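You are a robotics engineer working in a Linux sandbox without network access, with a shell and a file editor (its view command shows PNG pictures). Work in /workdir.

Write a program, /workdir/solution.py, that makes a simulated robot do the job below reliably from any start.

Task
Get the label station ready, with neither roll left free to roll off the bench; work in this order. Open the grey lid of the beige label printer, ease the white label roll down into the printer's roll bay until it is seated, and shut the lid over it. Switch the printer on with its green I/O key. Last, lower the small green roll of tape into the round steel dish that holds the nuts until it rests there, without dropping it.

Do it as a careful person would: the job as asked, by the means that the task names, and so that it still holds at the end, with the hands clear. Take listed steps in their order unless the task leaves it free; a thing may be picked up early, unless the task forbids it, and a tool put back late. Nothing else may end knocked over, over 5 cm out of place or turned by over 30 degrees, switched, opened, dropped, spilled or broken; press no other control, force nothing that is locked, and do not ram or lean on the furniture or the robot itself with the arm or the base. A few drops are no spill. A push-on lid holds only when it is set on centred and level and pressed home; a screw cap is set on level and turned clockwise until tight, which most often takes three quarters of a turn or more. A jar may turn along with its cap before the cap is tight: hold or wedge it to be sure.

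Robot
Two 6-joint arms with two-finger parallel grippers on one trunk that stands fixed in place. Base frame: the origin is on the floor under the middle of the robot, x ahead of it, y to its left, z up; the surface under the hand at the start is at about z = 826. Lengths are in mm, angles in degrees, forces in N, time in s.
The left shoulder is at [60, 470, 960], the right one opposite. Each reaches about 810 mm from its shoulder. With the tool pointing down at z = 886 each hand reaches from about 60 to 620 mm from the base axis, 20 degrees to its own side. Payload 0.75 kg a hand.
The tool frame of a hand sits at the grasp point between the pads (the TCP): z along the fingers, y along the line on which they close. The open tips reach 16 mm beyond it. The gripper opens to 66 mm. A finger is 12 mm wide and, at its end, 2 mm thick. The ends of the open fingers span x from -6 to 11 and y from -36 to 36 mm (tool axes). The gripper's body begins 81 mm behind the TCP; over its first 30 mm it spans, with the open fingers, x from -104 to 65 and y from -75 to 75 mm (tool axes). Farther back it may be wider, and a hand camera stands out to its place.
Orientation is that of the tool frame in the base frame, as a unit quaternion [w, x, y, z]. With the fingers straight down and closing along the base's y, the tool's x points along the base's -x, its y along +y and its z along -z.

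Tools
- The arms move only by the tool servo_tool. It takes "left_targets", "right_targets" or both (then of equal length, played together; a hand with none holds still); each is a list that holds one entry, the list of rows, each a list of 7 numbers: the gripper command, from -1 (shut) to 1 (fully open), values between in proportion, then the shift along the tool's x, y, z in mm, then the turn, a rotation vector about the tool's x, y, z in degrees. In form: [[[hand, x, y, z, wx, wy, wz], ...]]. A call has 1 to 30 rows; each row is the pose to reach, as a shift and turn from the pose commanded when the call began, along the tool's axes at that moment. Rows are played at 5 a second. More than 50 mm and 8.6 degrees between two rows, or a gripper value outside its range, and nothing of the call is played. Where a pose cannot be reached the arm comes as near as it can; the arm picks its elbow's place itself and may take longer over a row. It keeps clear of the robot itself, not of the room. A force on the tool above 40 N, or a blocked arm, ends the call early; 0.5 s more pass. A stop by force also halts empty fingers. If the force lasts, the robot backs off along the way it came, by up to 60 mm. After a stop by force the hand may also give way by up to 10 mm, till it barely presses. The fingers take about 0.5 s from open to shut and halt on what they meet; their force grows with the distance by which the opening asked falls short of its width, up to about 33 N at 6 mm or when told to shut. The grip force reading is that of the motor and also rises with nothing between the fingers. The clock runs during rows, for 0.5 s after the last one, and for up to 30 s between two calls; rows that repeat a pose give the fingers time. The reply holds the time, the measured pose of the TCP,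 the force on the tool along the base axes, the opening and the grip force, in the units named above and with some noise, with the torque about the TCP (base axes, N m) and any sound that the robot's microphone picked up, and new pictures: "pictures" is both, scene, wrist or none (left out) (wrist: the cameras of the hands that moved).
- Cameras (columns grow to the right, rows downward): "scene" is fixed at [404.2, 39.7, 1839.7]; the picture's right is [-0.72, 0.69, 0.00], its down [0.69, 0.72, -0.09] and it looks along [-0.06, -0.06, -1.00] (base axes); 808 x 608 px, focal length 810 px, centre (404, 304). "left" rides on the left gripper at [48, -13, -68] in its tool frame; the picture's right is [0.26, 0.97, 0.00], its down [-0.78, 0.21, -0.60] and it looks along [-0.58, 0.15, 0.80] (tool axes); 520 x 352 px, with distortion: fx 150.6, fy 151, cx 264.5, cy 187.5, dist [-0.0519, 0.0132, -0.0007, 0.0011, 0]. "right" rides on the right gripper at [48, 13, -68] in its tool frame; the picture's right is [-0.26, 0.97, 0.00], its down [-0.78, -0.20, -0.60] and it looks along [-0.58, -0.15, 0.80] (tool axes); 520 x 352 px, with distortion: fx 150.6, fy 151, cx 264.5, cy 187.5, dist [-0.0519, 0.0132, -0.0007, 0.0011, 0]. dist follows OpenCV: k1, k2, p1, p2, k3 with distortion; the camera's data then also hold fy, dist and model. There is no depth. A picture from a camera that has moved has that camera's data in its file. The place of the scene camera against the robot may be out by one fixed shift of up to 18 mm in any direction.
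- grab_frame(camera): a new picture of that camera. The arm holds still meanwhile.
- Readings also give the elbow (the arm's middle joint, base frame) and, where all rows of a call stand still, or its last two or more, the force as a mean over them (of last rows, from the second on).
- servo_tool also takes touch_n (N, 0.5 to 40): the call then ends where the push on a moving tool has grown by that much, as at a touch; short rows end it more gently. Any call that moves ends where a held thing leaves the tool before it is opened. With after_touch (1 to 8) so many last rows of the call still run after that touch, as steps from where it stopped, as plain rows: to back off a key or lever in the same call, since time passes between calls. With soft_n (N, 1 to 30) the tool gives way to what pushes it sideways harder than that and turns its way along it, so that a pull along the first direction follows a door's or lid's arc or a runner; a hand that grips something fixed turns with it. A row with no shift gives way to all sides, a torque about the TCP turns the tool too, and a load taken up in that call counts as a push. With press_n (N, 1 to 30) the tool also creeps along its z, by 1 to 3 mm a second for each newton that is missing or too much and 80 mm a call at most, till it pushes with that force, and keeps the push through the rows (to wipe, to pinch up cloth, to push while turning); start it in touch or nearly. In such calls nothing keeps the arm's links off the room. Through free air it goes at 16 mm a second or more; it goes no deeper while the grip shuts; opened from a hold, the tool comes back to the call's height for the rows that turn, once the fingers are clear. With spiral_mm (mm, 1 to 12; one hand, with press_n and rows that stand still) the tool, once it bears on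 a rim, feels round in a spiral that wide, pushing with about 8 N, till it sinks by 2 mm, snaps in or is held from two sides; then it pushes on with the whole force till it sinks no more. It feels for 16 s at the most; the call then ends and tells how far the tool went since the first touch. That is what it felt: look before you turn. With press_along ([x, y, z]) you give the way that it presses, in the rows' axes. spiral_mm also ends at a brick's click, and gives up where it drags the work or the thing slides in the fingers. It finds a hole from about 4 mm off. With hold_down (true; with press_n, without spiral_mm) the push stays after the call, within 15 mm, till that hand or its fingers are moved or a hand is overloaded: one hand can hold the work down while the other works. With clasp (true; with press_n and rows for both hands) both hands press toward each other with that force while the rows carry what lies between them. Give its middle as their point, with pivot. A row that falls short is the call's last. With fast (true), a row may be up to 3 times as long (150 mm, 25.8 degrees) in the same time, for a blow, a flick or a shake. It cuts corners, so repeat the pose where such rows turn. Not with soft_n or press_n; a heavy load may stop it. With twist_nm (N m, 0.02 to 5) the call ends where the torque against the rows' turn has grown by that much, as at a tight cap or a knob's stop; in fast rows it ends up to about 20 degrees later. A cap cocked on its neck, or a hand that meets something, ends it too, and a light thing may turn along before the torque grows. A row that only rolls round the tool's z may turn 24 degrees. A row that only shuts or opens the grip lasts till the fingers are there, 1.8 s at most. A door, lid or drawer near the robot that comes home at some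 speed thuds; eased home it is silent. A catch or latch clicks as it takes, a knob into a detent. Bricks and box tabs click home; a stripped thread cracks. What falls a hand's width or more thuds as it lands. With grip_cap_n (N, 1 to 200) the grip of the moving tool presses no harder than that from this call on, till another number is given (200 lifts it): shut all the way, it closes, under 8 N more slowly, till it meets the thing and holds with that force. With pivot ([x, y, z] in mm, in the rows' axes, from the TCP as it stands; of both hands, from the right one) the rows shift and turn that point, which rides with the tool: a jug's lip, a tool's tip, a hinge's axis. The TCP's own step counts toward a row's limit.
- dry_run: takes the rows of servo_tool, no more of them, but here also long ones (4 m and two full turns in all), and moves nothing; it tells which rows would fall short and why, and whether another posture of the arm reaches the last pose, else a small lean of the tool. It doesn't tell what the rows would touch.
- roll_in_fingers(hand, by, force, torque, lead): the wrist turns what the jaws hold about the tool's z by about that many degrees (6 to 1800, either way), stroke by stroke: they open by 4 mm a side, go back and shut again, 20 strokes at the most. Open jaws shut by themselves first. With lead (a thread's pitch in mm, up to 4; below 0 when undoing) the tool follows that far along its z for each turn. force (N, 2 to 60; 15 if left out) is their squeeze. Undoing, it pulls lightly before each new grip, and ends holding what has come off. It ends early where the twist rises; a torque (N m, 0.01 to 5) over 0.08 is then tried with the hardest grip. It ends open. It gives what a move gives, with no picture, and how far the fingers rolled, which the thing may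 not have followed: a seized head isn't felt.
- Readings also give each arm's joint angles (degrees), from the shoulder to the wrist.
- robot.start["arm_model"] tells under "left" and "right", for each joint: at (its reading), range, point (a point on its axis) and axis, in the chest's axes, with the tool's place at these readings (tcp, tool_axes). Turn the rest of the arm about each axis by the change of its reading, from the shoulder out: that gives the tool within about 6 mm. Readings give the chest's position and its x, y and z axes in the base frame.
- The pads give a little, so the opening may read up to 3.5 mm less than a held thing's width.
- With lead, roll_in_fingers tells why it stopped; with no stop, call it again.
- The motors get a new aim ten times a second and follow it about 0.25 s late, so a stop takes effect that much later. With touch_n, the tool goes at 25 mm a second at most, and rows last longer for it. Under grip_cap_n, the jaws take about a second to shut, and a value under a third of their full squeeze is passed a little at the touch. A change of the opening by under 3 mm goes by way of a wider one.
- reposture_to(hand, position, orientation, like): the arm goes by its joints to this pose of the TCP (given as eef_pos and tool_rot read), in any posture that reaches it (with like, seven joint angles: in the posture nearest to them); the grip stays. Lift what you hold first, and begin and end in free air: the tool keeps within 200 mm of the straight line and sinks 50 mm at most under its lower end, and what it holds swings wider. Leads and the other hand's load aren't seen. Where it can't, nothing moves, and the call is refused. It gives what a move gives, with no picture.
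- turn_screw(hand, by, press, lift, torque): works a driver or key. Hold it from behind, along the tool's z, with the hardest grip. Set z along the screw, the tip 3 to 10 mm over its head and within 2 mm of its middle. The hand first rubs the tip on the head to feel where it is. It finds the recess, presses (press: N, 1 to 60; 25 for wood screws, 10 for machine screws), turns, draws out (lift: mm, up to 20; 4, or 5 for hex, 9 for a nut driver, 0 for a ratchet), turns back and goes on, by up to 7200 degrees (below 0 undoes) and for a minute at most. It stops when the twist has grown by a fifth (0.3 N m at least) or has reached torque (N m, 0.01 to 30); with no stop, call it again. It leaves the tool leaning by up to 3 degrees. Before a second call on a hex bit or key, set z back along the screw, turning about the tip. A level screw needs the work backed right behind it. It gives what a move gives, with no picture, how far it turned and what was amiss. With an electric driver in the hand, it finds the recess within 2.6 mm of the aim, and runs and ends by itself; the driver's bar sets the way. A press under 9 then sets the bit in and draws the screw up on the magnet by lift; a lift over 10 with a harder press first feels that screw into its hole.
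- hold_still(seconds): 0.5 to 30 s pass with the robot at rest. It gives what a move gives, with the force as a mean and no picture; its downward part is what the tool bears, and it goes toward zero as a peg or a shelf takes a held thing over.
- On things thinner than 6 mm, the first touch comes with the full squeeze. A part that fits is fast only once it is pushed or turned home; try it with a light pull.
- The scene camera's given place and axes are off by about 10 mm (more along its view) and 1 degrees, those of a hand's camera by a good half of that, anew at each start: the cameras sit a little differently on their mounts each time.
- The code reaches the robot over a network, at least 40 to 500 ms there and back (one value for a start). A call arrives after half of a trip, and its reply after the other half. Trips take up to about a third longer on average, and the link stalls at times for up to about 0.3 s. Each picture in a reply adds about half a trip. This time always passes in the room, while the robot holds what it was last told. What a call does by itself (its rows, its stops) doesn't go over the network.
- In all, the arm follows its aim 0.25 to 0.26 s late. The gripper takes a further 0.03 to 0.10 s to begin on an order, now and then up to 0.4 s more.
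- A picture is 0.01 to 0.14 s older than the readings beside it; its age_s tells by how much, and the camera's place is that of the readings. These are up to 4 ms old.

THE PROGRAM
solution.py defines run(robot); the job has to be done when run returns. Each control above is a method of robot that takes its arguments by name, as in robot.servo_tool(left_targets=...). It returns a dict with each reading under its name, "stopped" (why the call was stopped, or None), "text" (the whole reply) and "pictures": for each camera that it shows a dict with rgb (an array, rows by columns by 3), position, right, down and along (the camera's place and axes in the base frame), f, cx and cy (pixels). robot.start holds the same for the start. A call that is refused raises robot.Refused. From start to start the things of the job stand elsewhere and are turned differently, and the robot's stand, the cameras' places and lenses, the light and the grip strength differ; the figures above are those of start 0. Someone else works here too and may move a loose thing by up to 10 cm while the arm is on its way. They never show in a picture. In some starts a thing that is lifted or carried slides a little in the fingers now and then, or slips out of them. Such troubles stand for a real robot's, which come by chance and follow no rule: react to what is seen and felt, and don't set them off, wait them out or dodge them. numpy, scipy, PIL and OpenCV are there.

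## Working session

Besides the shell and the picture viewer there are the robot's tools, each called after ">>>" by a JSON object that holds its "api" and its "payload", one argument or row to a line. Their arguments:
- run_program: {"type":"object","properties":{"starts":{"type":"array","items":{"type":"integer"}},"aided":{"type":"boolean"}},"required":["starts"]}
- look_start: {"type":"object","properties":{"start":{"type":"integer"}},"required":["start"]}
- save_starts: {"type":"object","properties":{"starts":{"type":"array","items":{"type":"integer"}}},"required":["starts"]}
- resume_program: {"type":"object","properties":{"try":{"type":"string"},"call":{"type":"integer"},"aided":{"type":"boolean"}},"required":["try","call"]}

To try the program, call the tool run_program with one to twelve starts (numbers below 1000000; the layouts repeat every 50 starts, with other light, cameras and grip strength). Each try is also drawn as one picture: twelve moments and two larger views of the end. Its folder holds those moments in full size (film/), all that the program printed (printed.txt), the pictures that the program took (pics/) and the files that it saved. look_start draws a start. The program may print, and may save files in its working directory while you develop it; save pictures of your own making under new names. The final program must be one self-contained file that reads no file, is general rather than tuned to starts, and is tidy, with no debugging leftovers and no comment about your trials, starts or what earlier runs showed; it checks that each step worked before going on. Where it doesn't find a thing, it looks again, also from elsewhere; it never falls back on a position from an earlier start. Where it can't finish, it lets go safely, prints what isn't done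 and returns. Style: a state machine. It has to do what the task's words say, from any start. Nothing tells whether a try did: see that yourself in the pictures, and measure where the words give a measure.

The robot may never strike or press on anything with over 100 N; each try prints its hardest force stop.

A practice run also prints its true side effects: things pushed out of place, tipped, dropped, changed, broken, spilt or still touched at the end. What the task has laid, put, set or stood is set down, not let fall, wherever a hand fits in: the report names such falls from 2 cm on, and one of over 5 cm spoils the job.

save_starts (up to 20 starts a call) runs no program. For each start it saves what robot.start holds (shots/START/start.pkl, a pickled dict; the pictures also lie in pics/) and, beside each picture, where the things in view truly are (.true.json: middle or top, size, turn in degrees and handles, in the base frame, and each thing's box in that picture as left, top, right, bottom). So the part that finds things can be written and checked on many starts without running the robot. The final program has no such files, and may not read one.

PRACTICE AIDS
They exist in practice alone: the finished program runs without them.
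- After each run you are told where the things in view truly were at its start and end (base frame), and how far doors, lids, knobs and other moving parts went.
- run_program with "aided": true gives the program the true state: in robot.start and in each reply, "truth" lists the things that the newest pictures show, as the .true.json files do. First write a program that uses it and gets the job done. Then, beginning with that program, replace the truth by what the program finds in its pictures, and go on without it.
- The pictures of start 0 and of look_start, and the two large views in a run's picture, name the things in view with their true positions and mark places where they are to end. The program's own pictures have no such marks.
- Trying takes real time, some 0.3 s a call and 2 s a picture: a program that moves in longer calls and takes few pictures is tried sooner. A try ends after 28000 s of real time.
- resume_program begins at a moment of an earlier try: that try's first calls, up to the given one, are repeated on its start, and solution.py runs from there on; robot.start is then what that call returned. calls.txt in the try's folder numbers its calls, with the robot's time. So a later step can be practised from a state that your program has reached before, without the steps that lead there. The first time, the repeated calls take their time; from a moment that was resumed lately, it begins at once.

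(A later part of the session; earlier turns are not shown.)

>>> {"api": "run_program", "payload": {
  "starts": [3040,3041,3042,3043,3044,3045,3046,3047,3048,3049,3050,3051]
}}

```text
start 3040: the program ran to its end; ended at 312 s after 145 calls; force stops 0; side effects: none; picture: runs/041_start3040/film.png
truly, at the start (base frame, mm): printer lid middle [457.0, 95.0, 928.0], turned to -0.0 degrees (shut 0.0, open 105.0); label roll middle [316.0, -70.0, 864.0], turned -52.0 degrees; printer power key middle [355.0, 135.0, 901.0], slid to -0.0 (shut 0.0, open 2.0); insulating tape middle [462.0, -255.0, 835.0], turned -22.0 degrees; parts dish top [490.0, -110.0, 840.0], turned -90.0 degrees; print key middle [355.0, 55.0, 901.0], slid to -0.0 (shut 0.0, open 2.0); label printer middle [417.0, 95.0, 864.0], turned -90.0 degrees; nut middle [460.0, -122.0, 844.0], turned 25.0 degrees; nut middle [488.0, -113.0, 844.0], turned 2.0 degrees; nut middle [482.0, -80.0, 844.0], turned -21.0 degrees; nut middle [494.0, -141.0, 844.0], turned -90.0 degrees; steel parts dish middle [490.0, -110.0, 847.0], turned -90.0 degrees; nut middle [516.0, -126.0, 844.0], turned -67.0 degrees; nut middle [520.0, -99.0, 844.0], turned -44.0 degrees; label printer plug middle [585.0, 263.0, 906.0], turned 0.0 degrees; label printer cord middle [559.0, 187.0, 836.0]
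truly, at the end (base frame, mm): printer lid middle [457.0, 95.0, 928.0], turned to -0.0 degrees (shut 0.0, open 105.0); printer's roll bay top [458.0, 95.0, 838.0], turned -90.0 degrees; printer power key middle [355.0, 135.0, 901.0], slid to -0.0 (shut 0.0, open 2.0); insulating tape middle [492.0, -109.0, 857.0], turned -5.0 degrees; parts dish top [490.0, -110.0, 840.0], turned -90.0 degrees; scale power key middle [322.0, -560.0, 869.0], slid to -0.0 (shut 0.0, open 2.0); tare key middle [322.0, -600.0, 869.0], slid to -0.0 (shut 0.0, open 2.0); parts scale middle [425.0, -485.0, 863.0], turned -90.0 degrees
truly, parts that move: printer lid turns from 0 (shut) to 105 (open) degrees: -0 at the start, -0 to 93.3 on the way, -0 at the end; printer power key slides from 0 (shut) to 2 (open) mm: -0 at the start, -0 to 1.5 on the way, -0 at the end; print key slides from 0 (shut) to 2 (open) mm: -0 at the start, -0 to -0 on the way, -0 at the end; scale power key slides from 0 (shut) to 2 (open) mm: -0 at the start, -0 to -0 on the way, -0 at the end; tare key slides from 0 (shut) to 2 (open) mm: -0 at the start, -0 to -0 on the way, -0 at the end; scanner trigger slides from 0 (shut) to 4 (open) mm: -0 at the start, -0 to -0 on the way, -0 at the end; left bench drawer slides from 0 (shut) to 360 (open) mm: 0 at the start, 0 to 0 on the way, 0 at the end
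The label station is ready.

start 3041: the program ran to its end; ended at 305 s after 157 calls; force stops 0; side effects: none; picture: runs/041_start3041/film.png
truly, at the start (base frame, mm): printer lid middle [457.0, 95.0, 928.0], turned to -0.0 degrees (shut 0.0, open 105.0); label roll middle [321.0, -198.0, 864.0], turned -56.0 degrees; printer power key middle [355.0, 135.0, 901.0], slid to -0.0 (shut 0.0, open 2.0); insulating tape middle [440.0, -273.0, 835.0], turned -139.0 degrees; parts dish top [490.0, -110.0, 840.0], turned -90.0 degrees; print key middle [355.0, 55.0, 901.0], slid to -0.0 (shut 0.0, open 2.0); nut middle [460.0, -122.0, 844.0], turned 25.0 degrees; nut middle [482.0, -80.0, 844.0], turned -21.0 degrees; nut middle [488.0, -113.0, 844.0], turned 2.0 degrees; nut middle [494.0, -141.0, 844.0], turned -90.0 degrees; steel parts dish middle [490.0, -110.0, 847.0], turned -90.0 degrees; label printer middle [417.0, 95.0, 864.0], turned -90.0 degrees; nut middle [516.0, -126.0, 844.0], turned -67.0 degrees; nut middle [520.0, -99.0, 844.0], turned -44.0 degrees; label printer plug middle [585.0, 263.0, 906.0], turned 0.0 degrees
truly, at the end (base frame, mm): printer lid middle [457.0, 95.0, 928.0], turned to -0.0 degrees (shut 0.0, open 105.0); printer's roll bay top [458.0, 95.0, 838.0], turned -90.0 degrees; printer power key middle [355.0, 135.0, 901.0], slid to -0.0 (shut 0.0, open 2.0); insulating tape middle [492.0, -107.0, 857.0], turned -140.0 degrees; parts dish top [490.0, -110.0, 840.0], turned -90.0 degrees; scale power key middle [322.0, -560.0, 869.0], slid to -0.0 (shut 0.0, open 2.0); tare key middle [322.0, -600.0, 869.0], slid to -0.0 (shut 0.0, open 2.0); parts scale middle [425.0, -485.0, 863.0], turned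 -90.0 degrees
truly, parts that move: printer lid turns from 0 (shut) to 105 (open) degrees: -0 at the start, -0 to 94.2 on the way, -0 at the end; printer power key slides from 0 (shut) to 2 (open) mm: -0 at the start, -0 to 1.5 on the way, -0 at the end; print key slides from 0 (shut) to 2 (open) mm: -0 at the start, -0 to -0 on the way, -0 at the end; scale power key slides from 0 (shut) to 2 (open) mm: -0 at the start, -0 to -0 on the way, -0 at the end; tare key slides from 0 (shut) to 2 (open) mm: -0 at the start, -0 to -0 on the way, -0 at the end; scanner trigger slides from 0 (shut) to 4 (open) mm: -0 at the start, -0 to -0 on the way, -0 at the end; left bench drawer slides from 0 (shut) to 360 (open) mm: 0 at the start, 0 to 0 on the way, 0 at the end; right bench drawer slides from 0 (shut) to 360 (open) mm: 0 at the start, 0 to 0 on the way, 0 at the end
The label station is ready.

start 3042: the program ran to its end; ended at 381 s after 161 calls; force stops 0; side effects: none; picture: runs/041_start3042/film.png
truly, at the start (base frame, mm): printer lid middle [407.0, 45.0, 928.0], turned to -0.0 degrees (shut 0.0, open 105.0); label roll middle [289.0, -191.0, 864.0], turned -165.0 degrees; printer's roll bay top [408.0, 45.0, 838.0], turned -90.0 degrees; printer power key middle [305.0, 85.0, 901.0], slid to -0.0 (shut 0.0, open 2.0); insulating tape middle [295.0, -312.0, 835.0], turned 57.0 degrees; parts dish top [440.0, -160.0, 840.0], turned -90.0 degrees; print key middle [305.0, 5.0, 901.0], slid to -0.0 (shut 0.0, open 2.0); nut middle [410.0, -172.0, 844.0], turned 25.0 degrees; nut middle [438.0, -163.0, 844.0], turned 2.0 degrees; nut middle [444.0, -191.0, 844.0], turned -90.0 degrees; nut middle [432.0, -130.0, 844.0], turned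 -21.0 degrees; steel parts dish middle [440.0, -160.0, 847.0], turned -90.0 degrees; nut middle [466.0, -176.0, 844.0], turned -67.0 degrees; nut middle [470.0, -149.0, 844.0], turned -44.0 degrees; barcode scanner middle [588.0, -90.0, 922.0], turned -90.0 degrees; label printer middle [367.0, 45.0, 864.0], turned -90.0 degrees
truly, at the end (base frame, mm): printer lid middle [407.0, 45.0, 928.0], turned to -0.0 degrees (shut 0.0, open 105.0); printer's roll bay top [408.0, 45.0, 838.0], turned -90.0 degrees; printer power key middle [305.0, 85.0, 901.0], slid to -0.0 (shut 0.0, open 2.0); insulating tape middle [442.0, -160.0, 857.0], turned 72.0 degrees; parts dish top [440.0, -160.0, 840.0], turned -90.0 degrees; scale power key middle [272.0, -610.0, 869.0], slid to -0.0 (shut 0.0, open 2.0); tare key middle [272.0, -650.0, 869.0], slid to -0.0 (shut 0.0, open 2.0); parts scale middle [375.0, -535.0, 863.0], turned -90.0 degrees
truly, parts that move: printer lid turns from 0 (shut) to 105 (open) degrees: -0 at the start, -0 to 94 on the way, -0 at the end; printer power key slides from 0 (shut) to 2 (open) mm: -0 at the start, -0 to 1.5 on the way, -0 at the end; print key slides from 0 (shut) to 2 (open) mm: -0 at the start, -0 to -0 on the way, -0 at the end; scale power key slides from 0 (shut) to 2 (open) mm: -0 at the start, -0 to -0 on the way, -0 at the end; tare key slides from 0 (shut) to 2 (open) mm: -0 at the start, -0 to -0 on the way, -0 at the end; scanner trigger slides from 0 (shut) to 4 (open) mm: -0 at the start, -0 to -0 on the way, -0 at the end; left bench drawer slides from 0 (shut) to 360 (open) mm: 0 at the start, 0 to 0 on the way, 0 at the end
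The label station is ready.

start 3043: the program ran to its end; ended at 314 s after 143 calls; force stops 0; side effects: none; picture: runs/041_start3043/film.png
truly, at the start (base frame, mm): printer lid middle [457.0, 95.0, 928.0], turned to -0.0 degrees (shut 0.0, open 105.0); label roll middle [349.0, -50.0, 864.0], turned 145.0 degrees; printer power key middle [355.0, 135.0, 901.0], slid to -0.0 (shut 0.0, open 2.0); insulating tape middle [341.0, -226.0, 835.0], turned -31.0 degrees; parts dish top [490.0, -110.0, 840.0], turned -90.0 degrees; print key middle [355.0, 55.0, 901.0], slid to -0.0 (shut 0.0, open 2.0); label printer middle [417.0, 95.0, 864.0], turned -90.0 degrees; nut middle [460.0, -122.0, 844.0], turned 25.0 degrees; nut middle [482.0, -80.0, 844.0], turned -21.0 degrees; nut middle [488.0, -113.0, 844.0], turned 2.0 degrees; nut middle [494.0, -141.0, 844.0], turned -90.0 degrees; steel parts dish middle [490.0, -110.0, 847.0], turned -90.0 degrees; nut middle [516.0, -126.0, 844.0], turned -67.0 degrees; nut middle [520.0, -99.0, 844.0], turned -44.0 degrees; label printer plug middle [585.0, 263.0, 906.0], turned 0.0 degrees
truly, at the end (base frame, mm): printer lid middle [457.0, 95.0, 928.0], turned to -0.0 degrees (shut 0.0, open 105.0); printer's roll bay top [458.0, 95.0, 838.0], turned -90.0 degrees; printer power key middle [355.0, 135.0, 901.0], slid to -0.0 (shut 0.0, open 2.0); insulating tape middle [490.0, -108.0, 857.0], turned -32.0 degrees; parts dish top [490.0, -110.0, 840.0], turned -90.0 degrees; scale power key middle [322.0, -560.0, 869.0], slid to -0.0 (shut 0.0, open 2.0); tare key middle [322.0, -600.0, 869.0], slid to -0.0 (shut 0.0, open 2.0); parts scale middle [425.0, -485.0, 863.0], turned -90.0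 degrees
truly, parts that move: printer lid turns from 0 (shut) to 105 (open) degrees: -0 at the start, -0 to 93.4 on the way, -0 at the end; printer power key slides from 0 (shut) to 2 (open) mm: -0 at the start, -0 to 1.5 on the way, -0 at the end; print key slides from 0 (shut) to 2 (open) mm: -0 at the start, -0 to -0 on the way, -0 at the end; scale power key slides from 0 (shut) to 2 (open) mm: -0 at the start, -0 to -0 on the way, -0 at the end; tare key slides from 0 (shut) to 2 (open) mm: -0 at the start, -0 to -0 on the way, -0 at the end; scanner trigger slides from 0 (shut) to 4 (open) mm: -0 at the start, -0 to -0 on the way, -0 at the end; left bench drawer slides from 0 (shut) to 360 (open) mm: 0 at the start, 0 to 0 on the way, 0 at the end
The label station is ready.

start 3044: the program ran to its end; ended at 342 s after 168 calls; force stops 0; side effects: none; picture: runs/041_start3044/film.png
truly, at the start (base frame, mm): printer lid middle [457.0, 145.0, 928.0], turned to -0.0 degrees (shut 0.0, open 105.0); label roll middle [334.0, -35.0, 864.0], turned -80.0 degrees; printer's roll bay top [458.0, 145.0, 838.0], turned -90.0 degrees; printer power key middle [355.0, 185.0, 901.0], slid to -0.0 (shut 0.0, open 2.0); insulating tape middle [293.0, -210.0, 835.0], turned 106.0 degrees; parts dish top [490.0, -60.0, 840.0], turned -90.0 degrees; print key middle [355.0, 105.0, 901.0], slid to -0.0 (shut 0.0, open 2.0); scale power key middle [322.0, -510.0, 869.0], slid to -0.0 (shut 0.0, open 2.0); tare key middle [322.0, -550.0, 869.0], slid to -0.0 (shut 0.0, open 2.0); parts scale middle [425.0, -435.0, 863.0], turned -90.0 degrees; label printer middle [417.0, 145.0, 864.0], turned -90.0 degrees; label printer plug middle [585.0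, 313.0, 906.0], turned 0.0 degrees; label printer cord middle [559.0, 237.0, 836.0]; nut middle [482.0, -30.0, 844.0], turned -21.0 degrees; nut middle [460.0, -72.0, 844.0], turned 25.0 degrees; barcode scanner middle [638.0, 10.0, 922.0], turned -90.0 degrees
truly, at the end (base frame, mm): printer lid middle [457.0, 145.0, 928.0], turned to -0.0 degrees (shut 0.0, open 105.0); printer power key middle [355.0, 185.0, 901.0], slid to -0.0 (shut 0.0, open 2.0); insulating tape middle [494.0, -62.0, 857.0], turned 116.0 degrees; parts dish top [490.0, -60.0, 840.0], turned -90.0 degrees; scale power key middle [322.0, -510.0, 869.0], slid to -0.0 (shut 0.0, open 2.0); tare key middle [322.0, -550.0, 869.0], slid to -0.0 (shut 0.0, open 2.0); parts scale middle [425.0, -435.0, 863.0], turned -90.0 degrees
truly, parts that move: printer lid turns from 0 (shut) to 105 (open) degrees: -0 at the start, -0 to 93.9 on the way, -0 at the end; printer power key slides from 0 (shut) to 2 (open) mm: -0 at the start, -0 to 1.5 on the way, -0 at the end; print key slides from 0 (shut) to 2 (open) mm: -0 at the start, -0 to -0 on the way, -0 at the end; scale power key slides from 0 (shut) to 2 (open) mm: -0 at the start, -0 to -0 on the way, -0 at the end; tare key slides from 0 (shut) to 2 (open) mm: -0 at the start, -0 to -0 on the way, -0 at the end; scanner trigger slides from 0 (shut) to 4 (open) mm: -0 at the start, -0 to -0 on the way, -0 at the end; left bench drawer slides from 0 (shut) to 360 (open) mm: 0 at the start, 0 to 0 on the way, 0 at the end; come key slides from 0 (shut) to 2 (open) mm: -0 at the start, -0 to -0 on the way, -0 at the end
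A thing is not where it was; looking again.
The label station is ready.

start 3045: the program ran to its end; ended at 446 s after 207 calls; force stops 0; side effects: none; picture: runs/041_start3045/film.png
truly, at the start (base frame, mm): printer lid middle [457.0, 95.0, 928.0], turned to -0.0 degrees (shut 0.0, open 105.0); label roll middle [349.0, -39.0, 864.0], turned 85.0 degrees; printer power key middle [355.0, 135.0, 901.0], slid to -0.0 (shut 0.0, open 2.0); insulating tape middle [382.0, -252.0, 835.0], turned -52.0 degrees; parts dish top [490.0, -110.0, 840.0], turned -90.0 degrees; print key middle [355.0, 55.0, 901.0], slid to -0.0 (shut 0.0, open 2.0); label printer middle [417.0, 95.0, 864.0], turned -90.0 degrees; nut middle [460.0, -122.0, 844.0], turned 25.0 degrees; nut middle [482.0, -80.0, 844.0], turned -21.0 degrees; nut middle [488.0, -113.0, 844.0], turned 2.0 degrees; nut middle [494.0, -141.0, 844.0], turned -90.0 degrees; steel parts dish middle [490.0, -110.0, 847.0], turned -90.0 degrees; nut middle [516.0, -126.0, 844.0], turned -67.0 degrees; nut middle [520.0, -99.0, 844.0], turned -44.0 degrees; label printer plug middle [585.0, 263.0, 906.0], turned 0.0 degrees; label printer cord middle [559.0, 187.0, 836.0]
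truly, at the end (base frame, mm): printer lid middle [457.0, 95.0, 928.0], turned to -0.0 degrees (shut 0.0, open 105.0); printer's roll bay top [458.0, 95.0, 838.0], turned -90.0 degrees; printer power key middle [355.0, 135.0, 901.0], slid to -0.0 (shut 0.0, open 2.0); insulating tape middle [491.0, -109.0, 857.0], turned -52.0 degrees; parts dish top [490.0, -110.0, 840.0], turned -90.0 degrees; scale power key middle [322.0, -560.0, 869.0], slid to -0.0 (shut 0.0, open 2.0); tare key middle [322.0, -600.0, 869.0], slid to -0.0 (shut 0.0, open 2.0); parts scale middle [425.0, -485.0, 863.0], turned -90.0 degrees
truly, parts that move: printer lid turns from 0 (shut) to 105 (open) degrees: -0 at the start, -0 to 93.8 on the way, -0 at the end; printer power key slides from 0 (shut) to 2 (open) mm: -0 at the start, -0 to 1.5 on the way, -0 at the end; print key slides from 0 (shut) to 2 (open) mm: -0 at the start, -0 to -0 on the way, -0 at the end; scale power key slides from 0 (shut) to 2 (open) mm: -0 at the start, -0 to -0 on the way, -0 at the end; tare key slides from 0 (shut) to 2 (open) mm: -0 at the start, -0 to -0 on the way, -0 at the end; left bench drawer slides from 0 (shut) to 360 (open) mm: 0 at the start, 0 to 0 on the way, 0 at the end; scanner trigger slides from 0 (shut) to 4 (open) mm: -0 at the start, -0 to -0 on the way, -0 at the end
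A thing is not where it was; looking again.
The label station is ready.

start 3046: the program ran to its end; ended at 382 s after 176 calls; force stops 0; side effects: none; picture: runs/041_start3046/film.png
truly, at the start (base frame, mm): printer lid middle [457.0, 95.0, 928.0], turned to -0.0 degrees (shut 0.0, open 105.0); label roll middle [344.0, -100.0, 864.0], turned 109.0 degrees; printer power key middle [355.0, 135.0, 901.0], slid to -0.0 (shut 0.0, open 2.0); insulating tape middle [298.0, -231.0, 835.0], turned -2.0 degrees; parts dish top [490.0, -110.0, 840.0], turned -90.0 degrees; print key middle [355.0, 55.0, 901.0], slid to -0.0 (shut 0.0, open 2.0); label printer middle [417.0, 95.0, 864.0], turned -90.0 degrees; nut middle [460.0, -122.0, 844.0], turned 25.0 degrees; nut middle [482.0, -80.0, 844.0], turned -21.0 degrees; nut middle [488.0, -113.0, 844.0], turned 2.0 degrees; steel parts dish middle [490.0, -110.0, 847.0], turned -90.0 degrees; nut middle [494.0, -141.0, 844.0], turned -90.0 degrees; nut middle [516.0, -126.0, 844.0], turned -67.0 degrees; nut middle [520.0, -99.0, 844.0], turned -44.0 degrees; label printer plug middle [585.0, 263.0, 906.0], turned 0.0 degrees; barcode scanner middle [638.0, -40.0, 922.0], turned -90.0 degrees
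truly, at the end (base frame, mm): printer lid middle [457.0, 95.0, 928.0], turned to -0.0 degrees (shut 0.0, open 105.0); printer's roll bay top [458.0, 95.0, 838.0], turned -90.0 degrees; printer power key middle [355.0, 135.0, 901.0], slid to -0.0 (shut 0.0, open 2.0); insulating tape middle [492.0, -109.0, 857.0], turned 0.0 degrees; parts dish top [490.0, -110.0, 840.0], turned -90.0 degrees; scale power key middle [322.0, -560.0, 869.0], slid to -0.0 (shut 0.0, open 2.0); tare key middle [322.0, -600.0, 869.0], slid to -0.0 (shut 0.0, open 2.0); parts scale middle [425.0, -485.0, 863.0], turned -90.0 degrees
truly, parts that move: printer lid turns from 0 (shut) to 105 (open) degrees: -0 at the start, -0 to 94.2 on the way, -0 at the end; printer power key slides from 0 (shut) to 2 (open) mm: -0 at the start, -0 to 1.5 on the way, -0 at the end; print key slides from 0 (shut) to 2 (open) mm: -0 at the start, -0 to -0 on the way, -0 at the end; scale power key slides from 0 (shut) to 2 (open) mm: -0 at the start, -0 to -0 on the way, -0 at the end; tare key slides from 0 (shut) to 2 (open) mm: -0 at the start, -0 to -0 on the way, -0 at the end; scanner trigger slides from 0 (shut) to 4 (open) mm: -0 at the start, -0 to -0 on the way, -0 at the end; left bench drawer slides from 0 (shut) to 360 (open) mm: 0 at the start, 0 to 0 on the way, 0 at the end
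A thing is not where it was; looking again.
The label station is ready.

start 3047: the program ran to its end; ended at 348 s after 174 calls; force stops 0; side effects: none; picture: runs/041_start3047/film.png
truly, at the start (base frame, mm): printer lid middle [457.0, 95.0, 928.0], turned to -0.0 degrees (shut 0.0, open 105.0); label roll middle [337.0, -251.0, 864.0], turned -97.0 degrees; printer power key middle [355.0, 135.0, 901.0], slid to -0.0 (shut 0.0, open 2.0); insulating tape middle [496.0, -279.0, 835.0], turned -123.0 degrees; parts dish top [490.0, -110.0, 840.0], turned -90.0 degrees; nut middle [460.0, -122.0, 844.0], turned 25.0 degrees; print key middle [355.0, 55.0, 901.0], slid to -0.0 (shut 0.0, open 2.0); nut middle [494.0, -141.0, 844.0], turned -90.0 degrees; nut middle [488.0, -113.0, 844.0], turned 2.0 degrees; nut middle [482.0, -80.0, 844.0], turned -21.0 degrees; steel parts dish middle [490.0, -110.0, 847.0], turned -90.0 degrees; nut middle [516.0, -126.0, 844.0], turned -67.0 degrees; nut middle [520.0, -99.0, 844.0], turned -44.0 degrees; parts scale middle [425.0, -485.0, 863.0], turned -90.0 degrees; label printer plug middle [585.0, 263.0, 906.0], turned 0.0 degrees; label printer middle [417.0, 95.0, 864.0], turned -90.0 degrees
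truly, at the end (base frame, mm): printer lid middle [457.0, 95.0, 928.0], turned to -0.0 degrees (shut 0.0, open 105.0); printer's roll bay top [458.0, 95.0, 838.0], turned -90.0 degrees; printer power key middle [355.0, 135.0, 901.0], slid to -0.0 (shut 0.0, open 2.0); insulating tape middle [491.0, -109.0, 857.0], turned -122.0 degrees; parts dish top [490.0, -110.0, 840.0], turned -90.0 degrees; scale power key middle [322.0, -560.0, 869.0], slid to -0.0 (shut 0.0, open 2.0); tare key middle [322.0, -600.0, 869.0], slid to -0.0 (shut 0.0, open 2.0); parts scale middle [425.0, -485.0, 863.0], turned -90.0 degrees
truly, parts that move: printer lid turns from 0 (shut) to 105 (open) degrees: -0 at the start, -0 to 93.7 on the way, -0 at the end; printer power key slides from 0 (shut) to 2 (open) mm: -0 at the start, -0 to 1.5 on the way, -0 at the end; print key slides from 0 (shut) to 2 (open) mm: -0 at the start, -0 to -0 on the way, -0 at the end; scale power key slides from 0 (shut) to 2 (open) mm: -0 at the start, -0 to -0 on the way, -0 at the end; tare key slides from 0 (shut) to 2 (open) mm: -0 at the start, -0 to -0 on the way, -0 at the end; scanner trigger slides from 0 (shut) to 4 (open) mm: -0 at the start, -0 to -0 on the way, -0 at the end; left bench drawer slides from 0 (shut) to 360 (open) mm: 0 at the start, 0 to 0 on the way, 0 at the end; come key slides from 0 (shut) to 2 (open) mm: -0 at the start, -0 to -0 on the way, -0 at the end
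The label station is ready.

start 3048: the program ran to its end; ended at 333 s after 144 calls; force stops 0; side effects: none; picture: runs/041_start3048/film.png
truly, at the start (base frame, mm): printer lid middle [457.0, 45.0, 928.0], turned to -0.0 degrees (shut 0.0, open 105.0); label roll middle [314.0, -97.0, 864.0], turned -32.0 degrees; printer power key middle [355.0, 85.0, 901.0], slid to -0.0 (shut 0.0, open 2.0); insulating tape middle [327.0, -321.0, 835.0], turned -56.0 degrees; parts dish top [490.0, -160.0, 840.0], turned -90.0 degrees; print key middle [355.0, 5.0, 901.0], slid to -0.0 (shut 0.0, open 2.0); nut middle [460.0, -172.0, 844.0], turned 25.0 degrees; nut middle [488.0, -163.0, 844.0], turned 2.0 degrees; nut middle [482.0, -130.0, 844.0], turned -21.0 degrees; nut middle [494.0, -191.0, 844.0], turned -90.0 degrees; steel parts dish middle [490.0, -160.0, 847.0], turned -90.0 degrees; nut middle [516.0, -176.0, 844.0], turned -67.0 degrees; nut middle [520.0, -149.0, 844.0], turned -44.0 degrees; label printer middle [417.0, 45.0, 864.0], turned -90.0 degrees; barcode scanner middle [638.0, -90.0, 922.0], turned -90.0 degrees
truly, at the end (base frame, mm): printer lid middle [457.0, 45.0, 928.0], turned to -0.0 degrees (shut 0.0, open 105.0); printer's roll bay top [458.0, 45.0, 838.0], turned -90.0 degrees; printer power key middle [355.0, 85.0, 901.0], slid to -0.0 (shut 0.0, open 2.0); insulating tape middle [491.0, -158.0, 857.0], turned -39.0 degrees; parts dish top [490.0, -160.0, 840.0], turned -90.0 degrees; scale power key middle [322.0, -610.0, 869.0], slid to -0.0 (shut 0.0, open 2.0); tare key middle [322.0, -650.0, 869.0], slid to -0.0 (shut 0.0, open 2.0); parts scale middle [425.0, -535.0, 863.0], turned -90.0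 degrees
truly, parts that move: printer lid turns from 0 (shut) to 105 (open) degrees: -0 at the start, -0 to 93.8 on the way, -0 at the end; printer power key slides from 0 (shut) to 2 (open) mm: -0 at the start, -0 to 1.5 on the way, -0 at the end; print key slides from 0 (shut) to 2 (open) mm: -0 at the start, -0 to -0 on the way, -0 at the end; scale power key slides from 0 (shut) to 2 (open) mm: -0 at the start, -0 to -0 on the way, -0 at the end; tare key slides from 0 (shut) to 2 (open) mm: -0 at the start, -0 to -0 on the way, -0 at the end; scanner trigger slides from 0 (shut) to 4 (open) mm: -0 at the start, -0 to -0 on the way, -0 at the end; left bench drawer slides from 0 (shut) to 360 (open) mm: 0 at the start, 0 to 0 on the way, 0 at the end; right bench drawer slides from 0 (shut) to 360 (open) mm: 0 at the start, 0 to 0 on the way, 0 at the end
The label station is ready.

start 3049: the program ran to its end; ended at 428 s after 173 calls; force stops 0; side effects: none; picture: runs/041_start3049/film.png
truly, at the start (base frame, mm): printer lid middle [407.0, 145.0, 928.0], turned to -0.0 degrees (shut 0.0, open 105.0); label roll middle [271.0, -20.0, 864.0], turned 93.0 degrees; printer power key middle [305.0, 185.0, 901.0], slid to -0.0 (shut 0.0, open 2.0); insulating tape middle [412.0, -219.0, 835.0], turned 152.0 degrees; parts dish top [440.0, -60.0, 840.0], turned -90.0 degrees; print key middle [305.0, 105.0, 901.0], slid to -0.0 (shut 0.0, open 2.0); label printer middle [367.0, 145.0, 864.0], turned -90.0 degrees; nut middle [410.0, -72.0, 844.0], turned 25.0 degrees; nut middle [438.0, -63.0, 844.0], turned 2.0 degrees; nut middle [444.0, -91.0, 844.0], turned -90.0 degrees; nut middle [432.0, -30.0, 844.0], turned -21.0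 degrees; steel parts dish middle [440.0, -60.0, 847.0], turned -90.0 degrees; nut middle [466.0, -76.0, 844.0], turned -67.0 degrees; nut middle [470.0, -49.0, 844.0], turned -44.0 degrees; barcode scanner middle [588.0, 10.0, 922.0], turned -90.0 degrees; label printer plug middle [535.0, 313.0, 906.0], turned 0.0 degrees
truly, at the end (base frame, mm): printer lid middle [407.0, 145.0, 928.0], turned to -0.0 degrees (shut 0.0, open 105.0); printer power key middle [305.0, 185.0, 901.0], slid to -0.0 (shut 0.0, open 2.0); insulating tape middle [441.0, -59.0, 857.0], turned 165.0 degrees; parts dish top [440.0, -60.0, 840.0], turned -90.0 degrees; scale power key middle [272.0, -510.0, 869.0], slid to -0.0 (shut 0.0, open 2.0); tare key middle [272.0, -550.0, 869.0], slid to -0.0 (shut 0.0, open 2.0); parts scale middle [375.0, -435.0, 863.0], turned -90.0 degrees; label printer plug middle [535.0, 313.0, 906.0], turned 0.0 degrees
truly, parts that move: printer lid turns from 0 (shut) to 105 (open) degrees: -0 at the start, -0 to 94 on the way, -0 at the end; printer power key slides from 0 (shut) to 2 (open) mm: -0 at the start, -0 to 1.5 on the way, -0 at the end; print key slides from 0 (shut) to 2 (open) mm: -0 at the start, -0 to -0 on the way, -0 at the end; scale power key slides from 0 (shut) to 2 (open) mm: -0 at the start, -0 to -0 on the way, -0 at the end; tare key slides from 0 (shut) to 2 (open) mm: -0 at the start, -0 to -0 on the way, -0 at the end; scanner trigger slides from 0 (shut) to 4 (open) mm: -0 at the start, -0 to -0 on the way, -0 at the end; left bench drawer slides from 0 (shut) to 360 (open) mm: 0 at the start, 0 to 0 on the way, 0 at the end
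A thing is not where it was; looking again.
The label station is ready.

start 3050: the program ran to its end; ended at 380 s after 163 calls; force stops 0; side effects: none; picture: runs/041_start3050/film.png
truly, at the start (base frame, mm): printer lid middle [507.0, 45.0, 928.0], turned to -0.0 degrees (shut 0.0, open 105.0); label roll middle [345.0, -96.0, 864.0], turned -116.0 degrees; printer power key middle [405.0, 85.0, 901.0], slid to -0.0 (shut 0.0, open 2.0); insulating tape middle [364.0, -301.0, 835.0], turned 36.0 degrees; parts dish top [540.0, -160.0, 840.0], turned -90.0 degrees; print key middle [405.0, 5.0, 901.0], slid to -0.0 (shut 0.0, open 2.0); label printer middle [467.0, 45.0, 864.0], turned -90.0 degrees; nut middle [510.0, -172.0, 844.0], turned 25.0 degrees; nut middle [538.0, -163.0, 844.0], turned 2.0 degrees; nut middle [532.0, -130.0, 844.0], turned -21.0 degrees; nut middle [544.0, -191.0, 844.0], turned -90.0 degrees; steel parts dish middle [540.0, -160.0, 847.0], turned -90.0 degrees; nut middle [566.0, -176.0, 844.0], turned -67.0 degrees; nut middle [570.0, -149.0, 844.0], turned -44.0 degrees
truly, at the end (base frame, mm): printer lid middle [507.0, 45.0, 928.0], turned to -0.0 degrees (shut 0.0, open 105.0); printer's roll bay top [508.0, 45.0, 838.0], turned -90.0 degrees; printer power key middle [405.0, 85.0, 901.0], slid to -0.0 (shut 0.0, open 2.0); insulating tape middle [542.0, -158.0, 857.0], turned 35.0 degrees; parts dish top [540.0, -160.0, 840.0], turned -90.0 degrees; scale power key middle [372.0, -610.0, 869.0], slid to -0.0 (shut 0.0, open 2.0); tare key middle [372.0, -650.0, 869.0], slid to -0.0 (shut 0.0, open 2.0); parts scale middle [475.0, -535.0, 863.0], turned -90.0 degrees
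truly, parts that move: printer lid turns from 0 (shut) to 105 (open) degrees: -0 at the start, -0 to 93.1 on the way, -0 at the end; printer power key slides from 0 (shut) to 2 (open) mm: -0 at the start, -0 to 1.5 on the way, -0 at the end; print key slides from 0 (shut) to 2 (open) mm: -0 at the start, -0 to -0 on the way, -0 at the end; scale power key slides from 0 (shut) to 2 (open) mm: -0 at the start, -0 to -0 on the way, -0 at the end; tare key slides from 0 (shut) to 2 (open) mm: -0 at the start, -0 to -0 on the way, -0 at the end; left bench drawer slides from 0 (shut) to 360 (open) mm: 0 at the start, 0 to 0 on the way, 0 at the end; scanner trigger slides from 0 (shut) to 4 (open) mm: -0 at the start, -0 to -0 on the way, -0 at the end; right bench drawer slides from 0 (shut) to 360 (open) mm: 0 at the start, 0 to 0 on the way, 0 at the end
The label station is ready.

start 3051: the program ran to its end; ended at 323 s after 139 calls; force stops 0; side effects: none; picture: runs/041_start3051/film.png
truly, at the start (base frame, mm): printer lid middle [407.0, 145.0, 928.0], turned to -0.0 degrees (shut 0.0, open 105.0); label roll middle [237.0, -71.0, 864.0], turned -94.0 degrees; printer power key middle [305.0, 185.0, 901.0], slid to -0.0 (shut 0.0, open 2.0); insulating tape middle [298.0, -167.0, 835.0], turned -158.0 degrees; parts dish top [440.0, -60.0, 840.0], turned -90.0 degrees; print key middle [305.0, 105.0, 901.0], slid to -0.0 (shut 0.0, open 2.0); label printer middle [367.0, 145.0, 864.0], turned -90.0 degrees; nut middle [410.0, -72.0, 844.0], turned 25.0 degrees; nut middle [438.0, -63.0, 844.0], turned 2.0 degrees; nut middle [432.0, -30.0, 844.0], turned -21.0 degrees; nut middle [444.0, -91.0, 844.0], turned -90.0 degrees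; steel parts dish middle [440.0, -60.0, 847.0], turned -90.0 degrees; nut middle [466.0, -76.0, 844.0], turned -67.0 degrees; nut middle [470.0, -49.0, 844.0], turned -44.0 degrees; barcode scanner middle [588.0, 10.0, 922.0], turned -90.0 degrees; label printer plug middle [535.0, 313.0, 906.0], turned 0.0 degrees
truly, at the end (base frame, mm): printer lid middle [407.0, 145.0, 928.0], turned to -0.0 degrees (shut 0.0, open 105.0); printer power key middle [305.0, 185.0, 901.0], slid to -0.0 (shut 0.0, open 2.0); insulating tape middle [442.0, -58.0, 857.0], turned -144.0 degrees; parts dish top [440.0, -60.0, 840.0], turned -90.0 degrees; scale power key middle [272.0, -510.0, 869.0], slid to -0.0 (shut 0.0, open 2.0); tare key middle [272.0, -550.0, 869.0], slid to -0.0 (shut 0.0, open 2.0); parts scale middle [375.0, -435.0, 863.0], turned -90.0 degrees; label printer plug middle [535.0, 313.0, 906.0], turned 0.0 degrees
truly, parts that move: printer lid turns from 0 (shut) to 105 (open) degrees: -0 at the start, -0 to 92.5 on the way, -0 at the end; printer power key slides from 0 (shut) to 2 (open) mm: -0 at the start, -0 to 1.5 on the way, -0 at the end; print key slides from 0 (shut) to 2 (open) mm: -0 at the start, -0 to -0 on the way, -0 at the end; scale power key slides from 0 (shut) to 2 (open) mm: -0 at the start, -0 to -0 on the way, -0 at the end; tare key slides from 0 (shut) to 2 (open) mm: -0 at the start, -0 to -0 on the way, -0 at the end; scanner trigger slides from 0 (shut) to 4 (open) mm: -0 at the start, -0 to -0 on the way, -0 at the end; left bench drawer slides from 0 (shut) to 360 (open) mm: 0 at the start, 0 to 0 on the way, 0 at the end
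The label station is ready.
```

```bash
cd /workdir; python dev/ends.py 041; python -c "
import cv2; i=cv2.imread('dev/c.jpg'); cv2.imwrite('dev/c.jpg',cv2.resize(i,None,fx=1.2,fy=1.2,interpolation=cv2.INTER_CUBIC))"; cat runs/041_*/printed.txt | sort | uniq -c
```

```text
      4 A thing is not where it was; looking again.
     12 The label station is ready.
```

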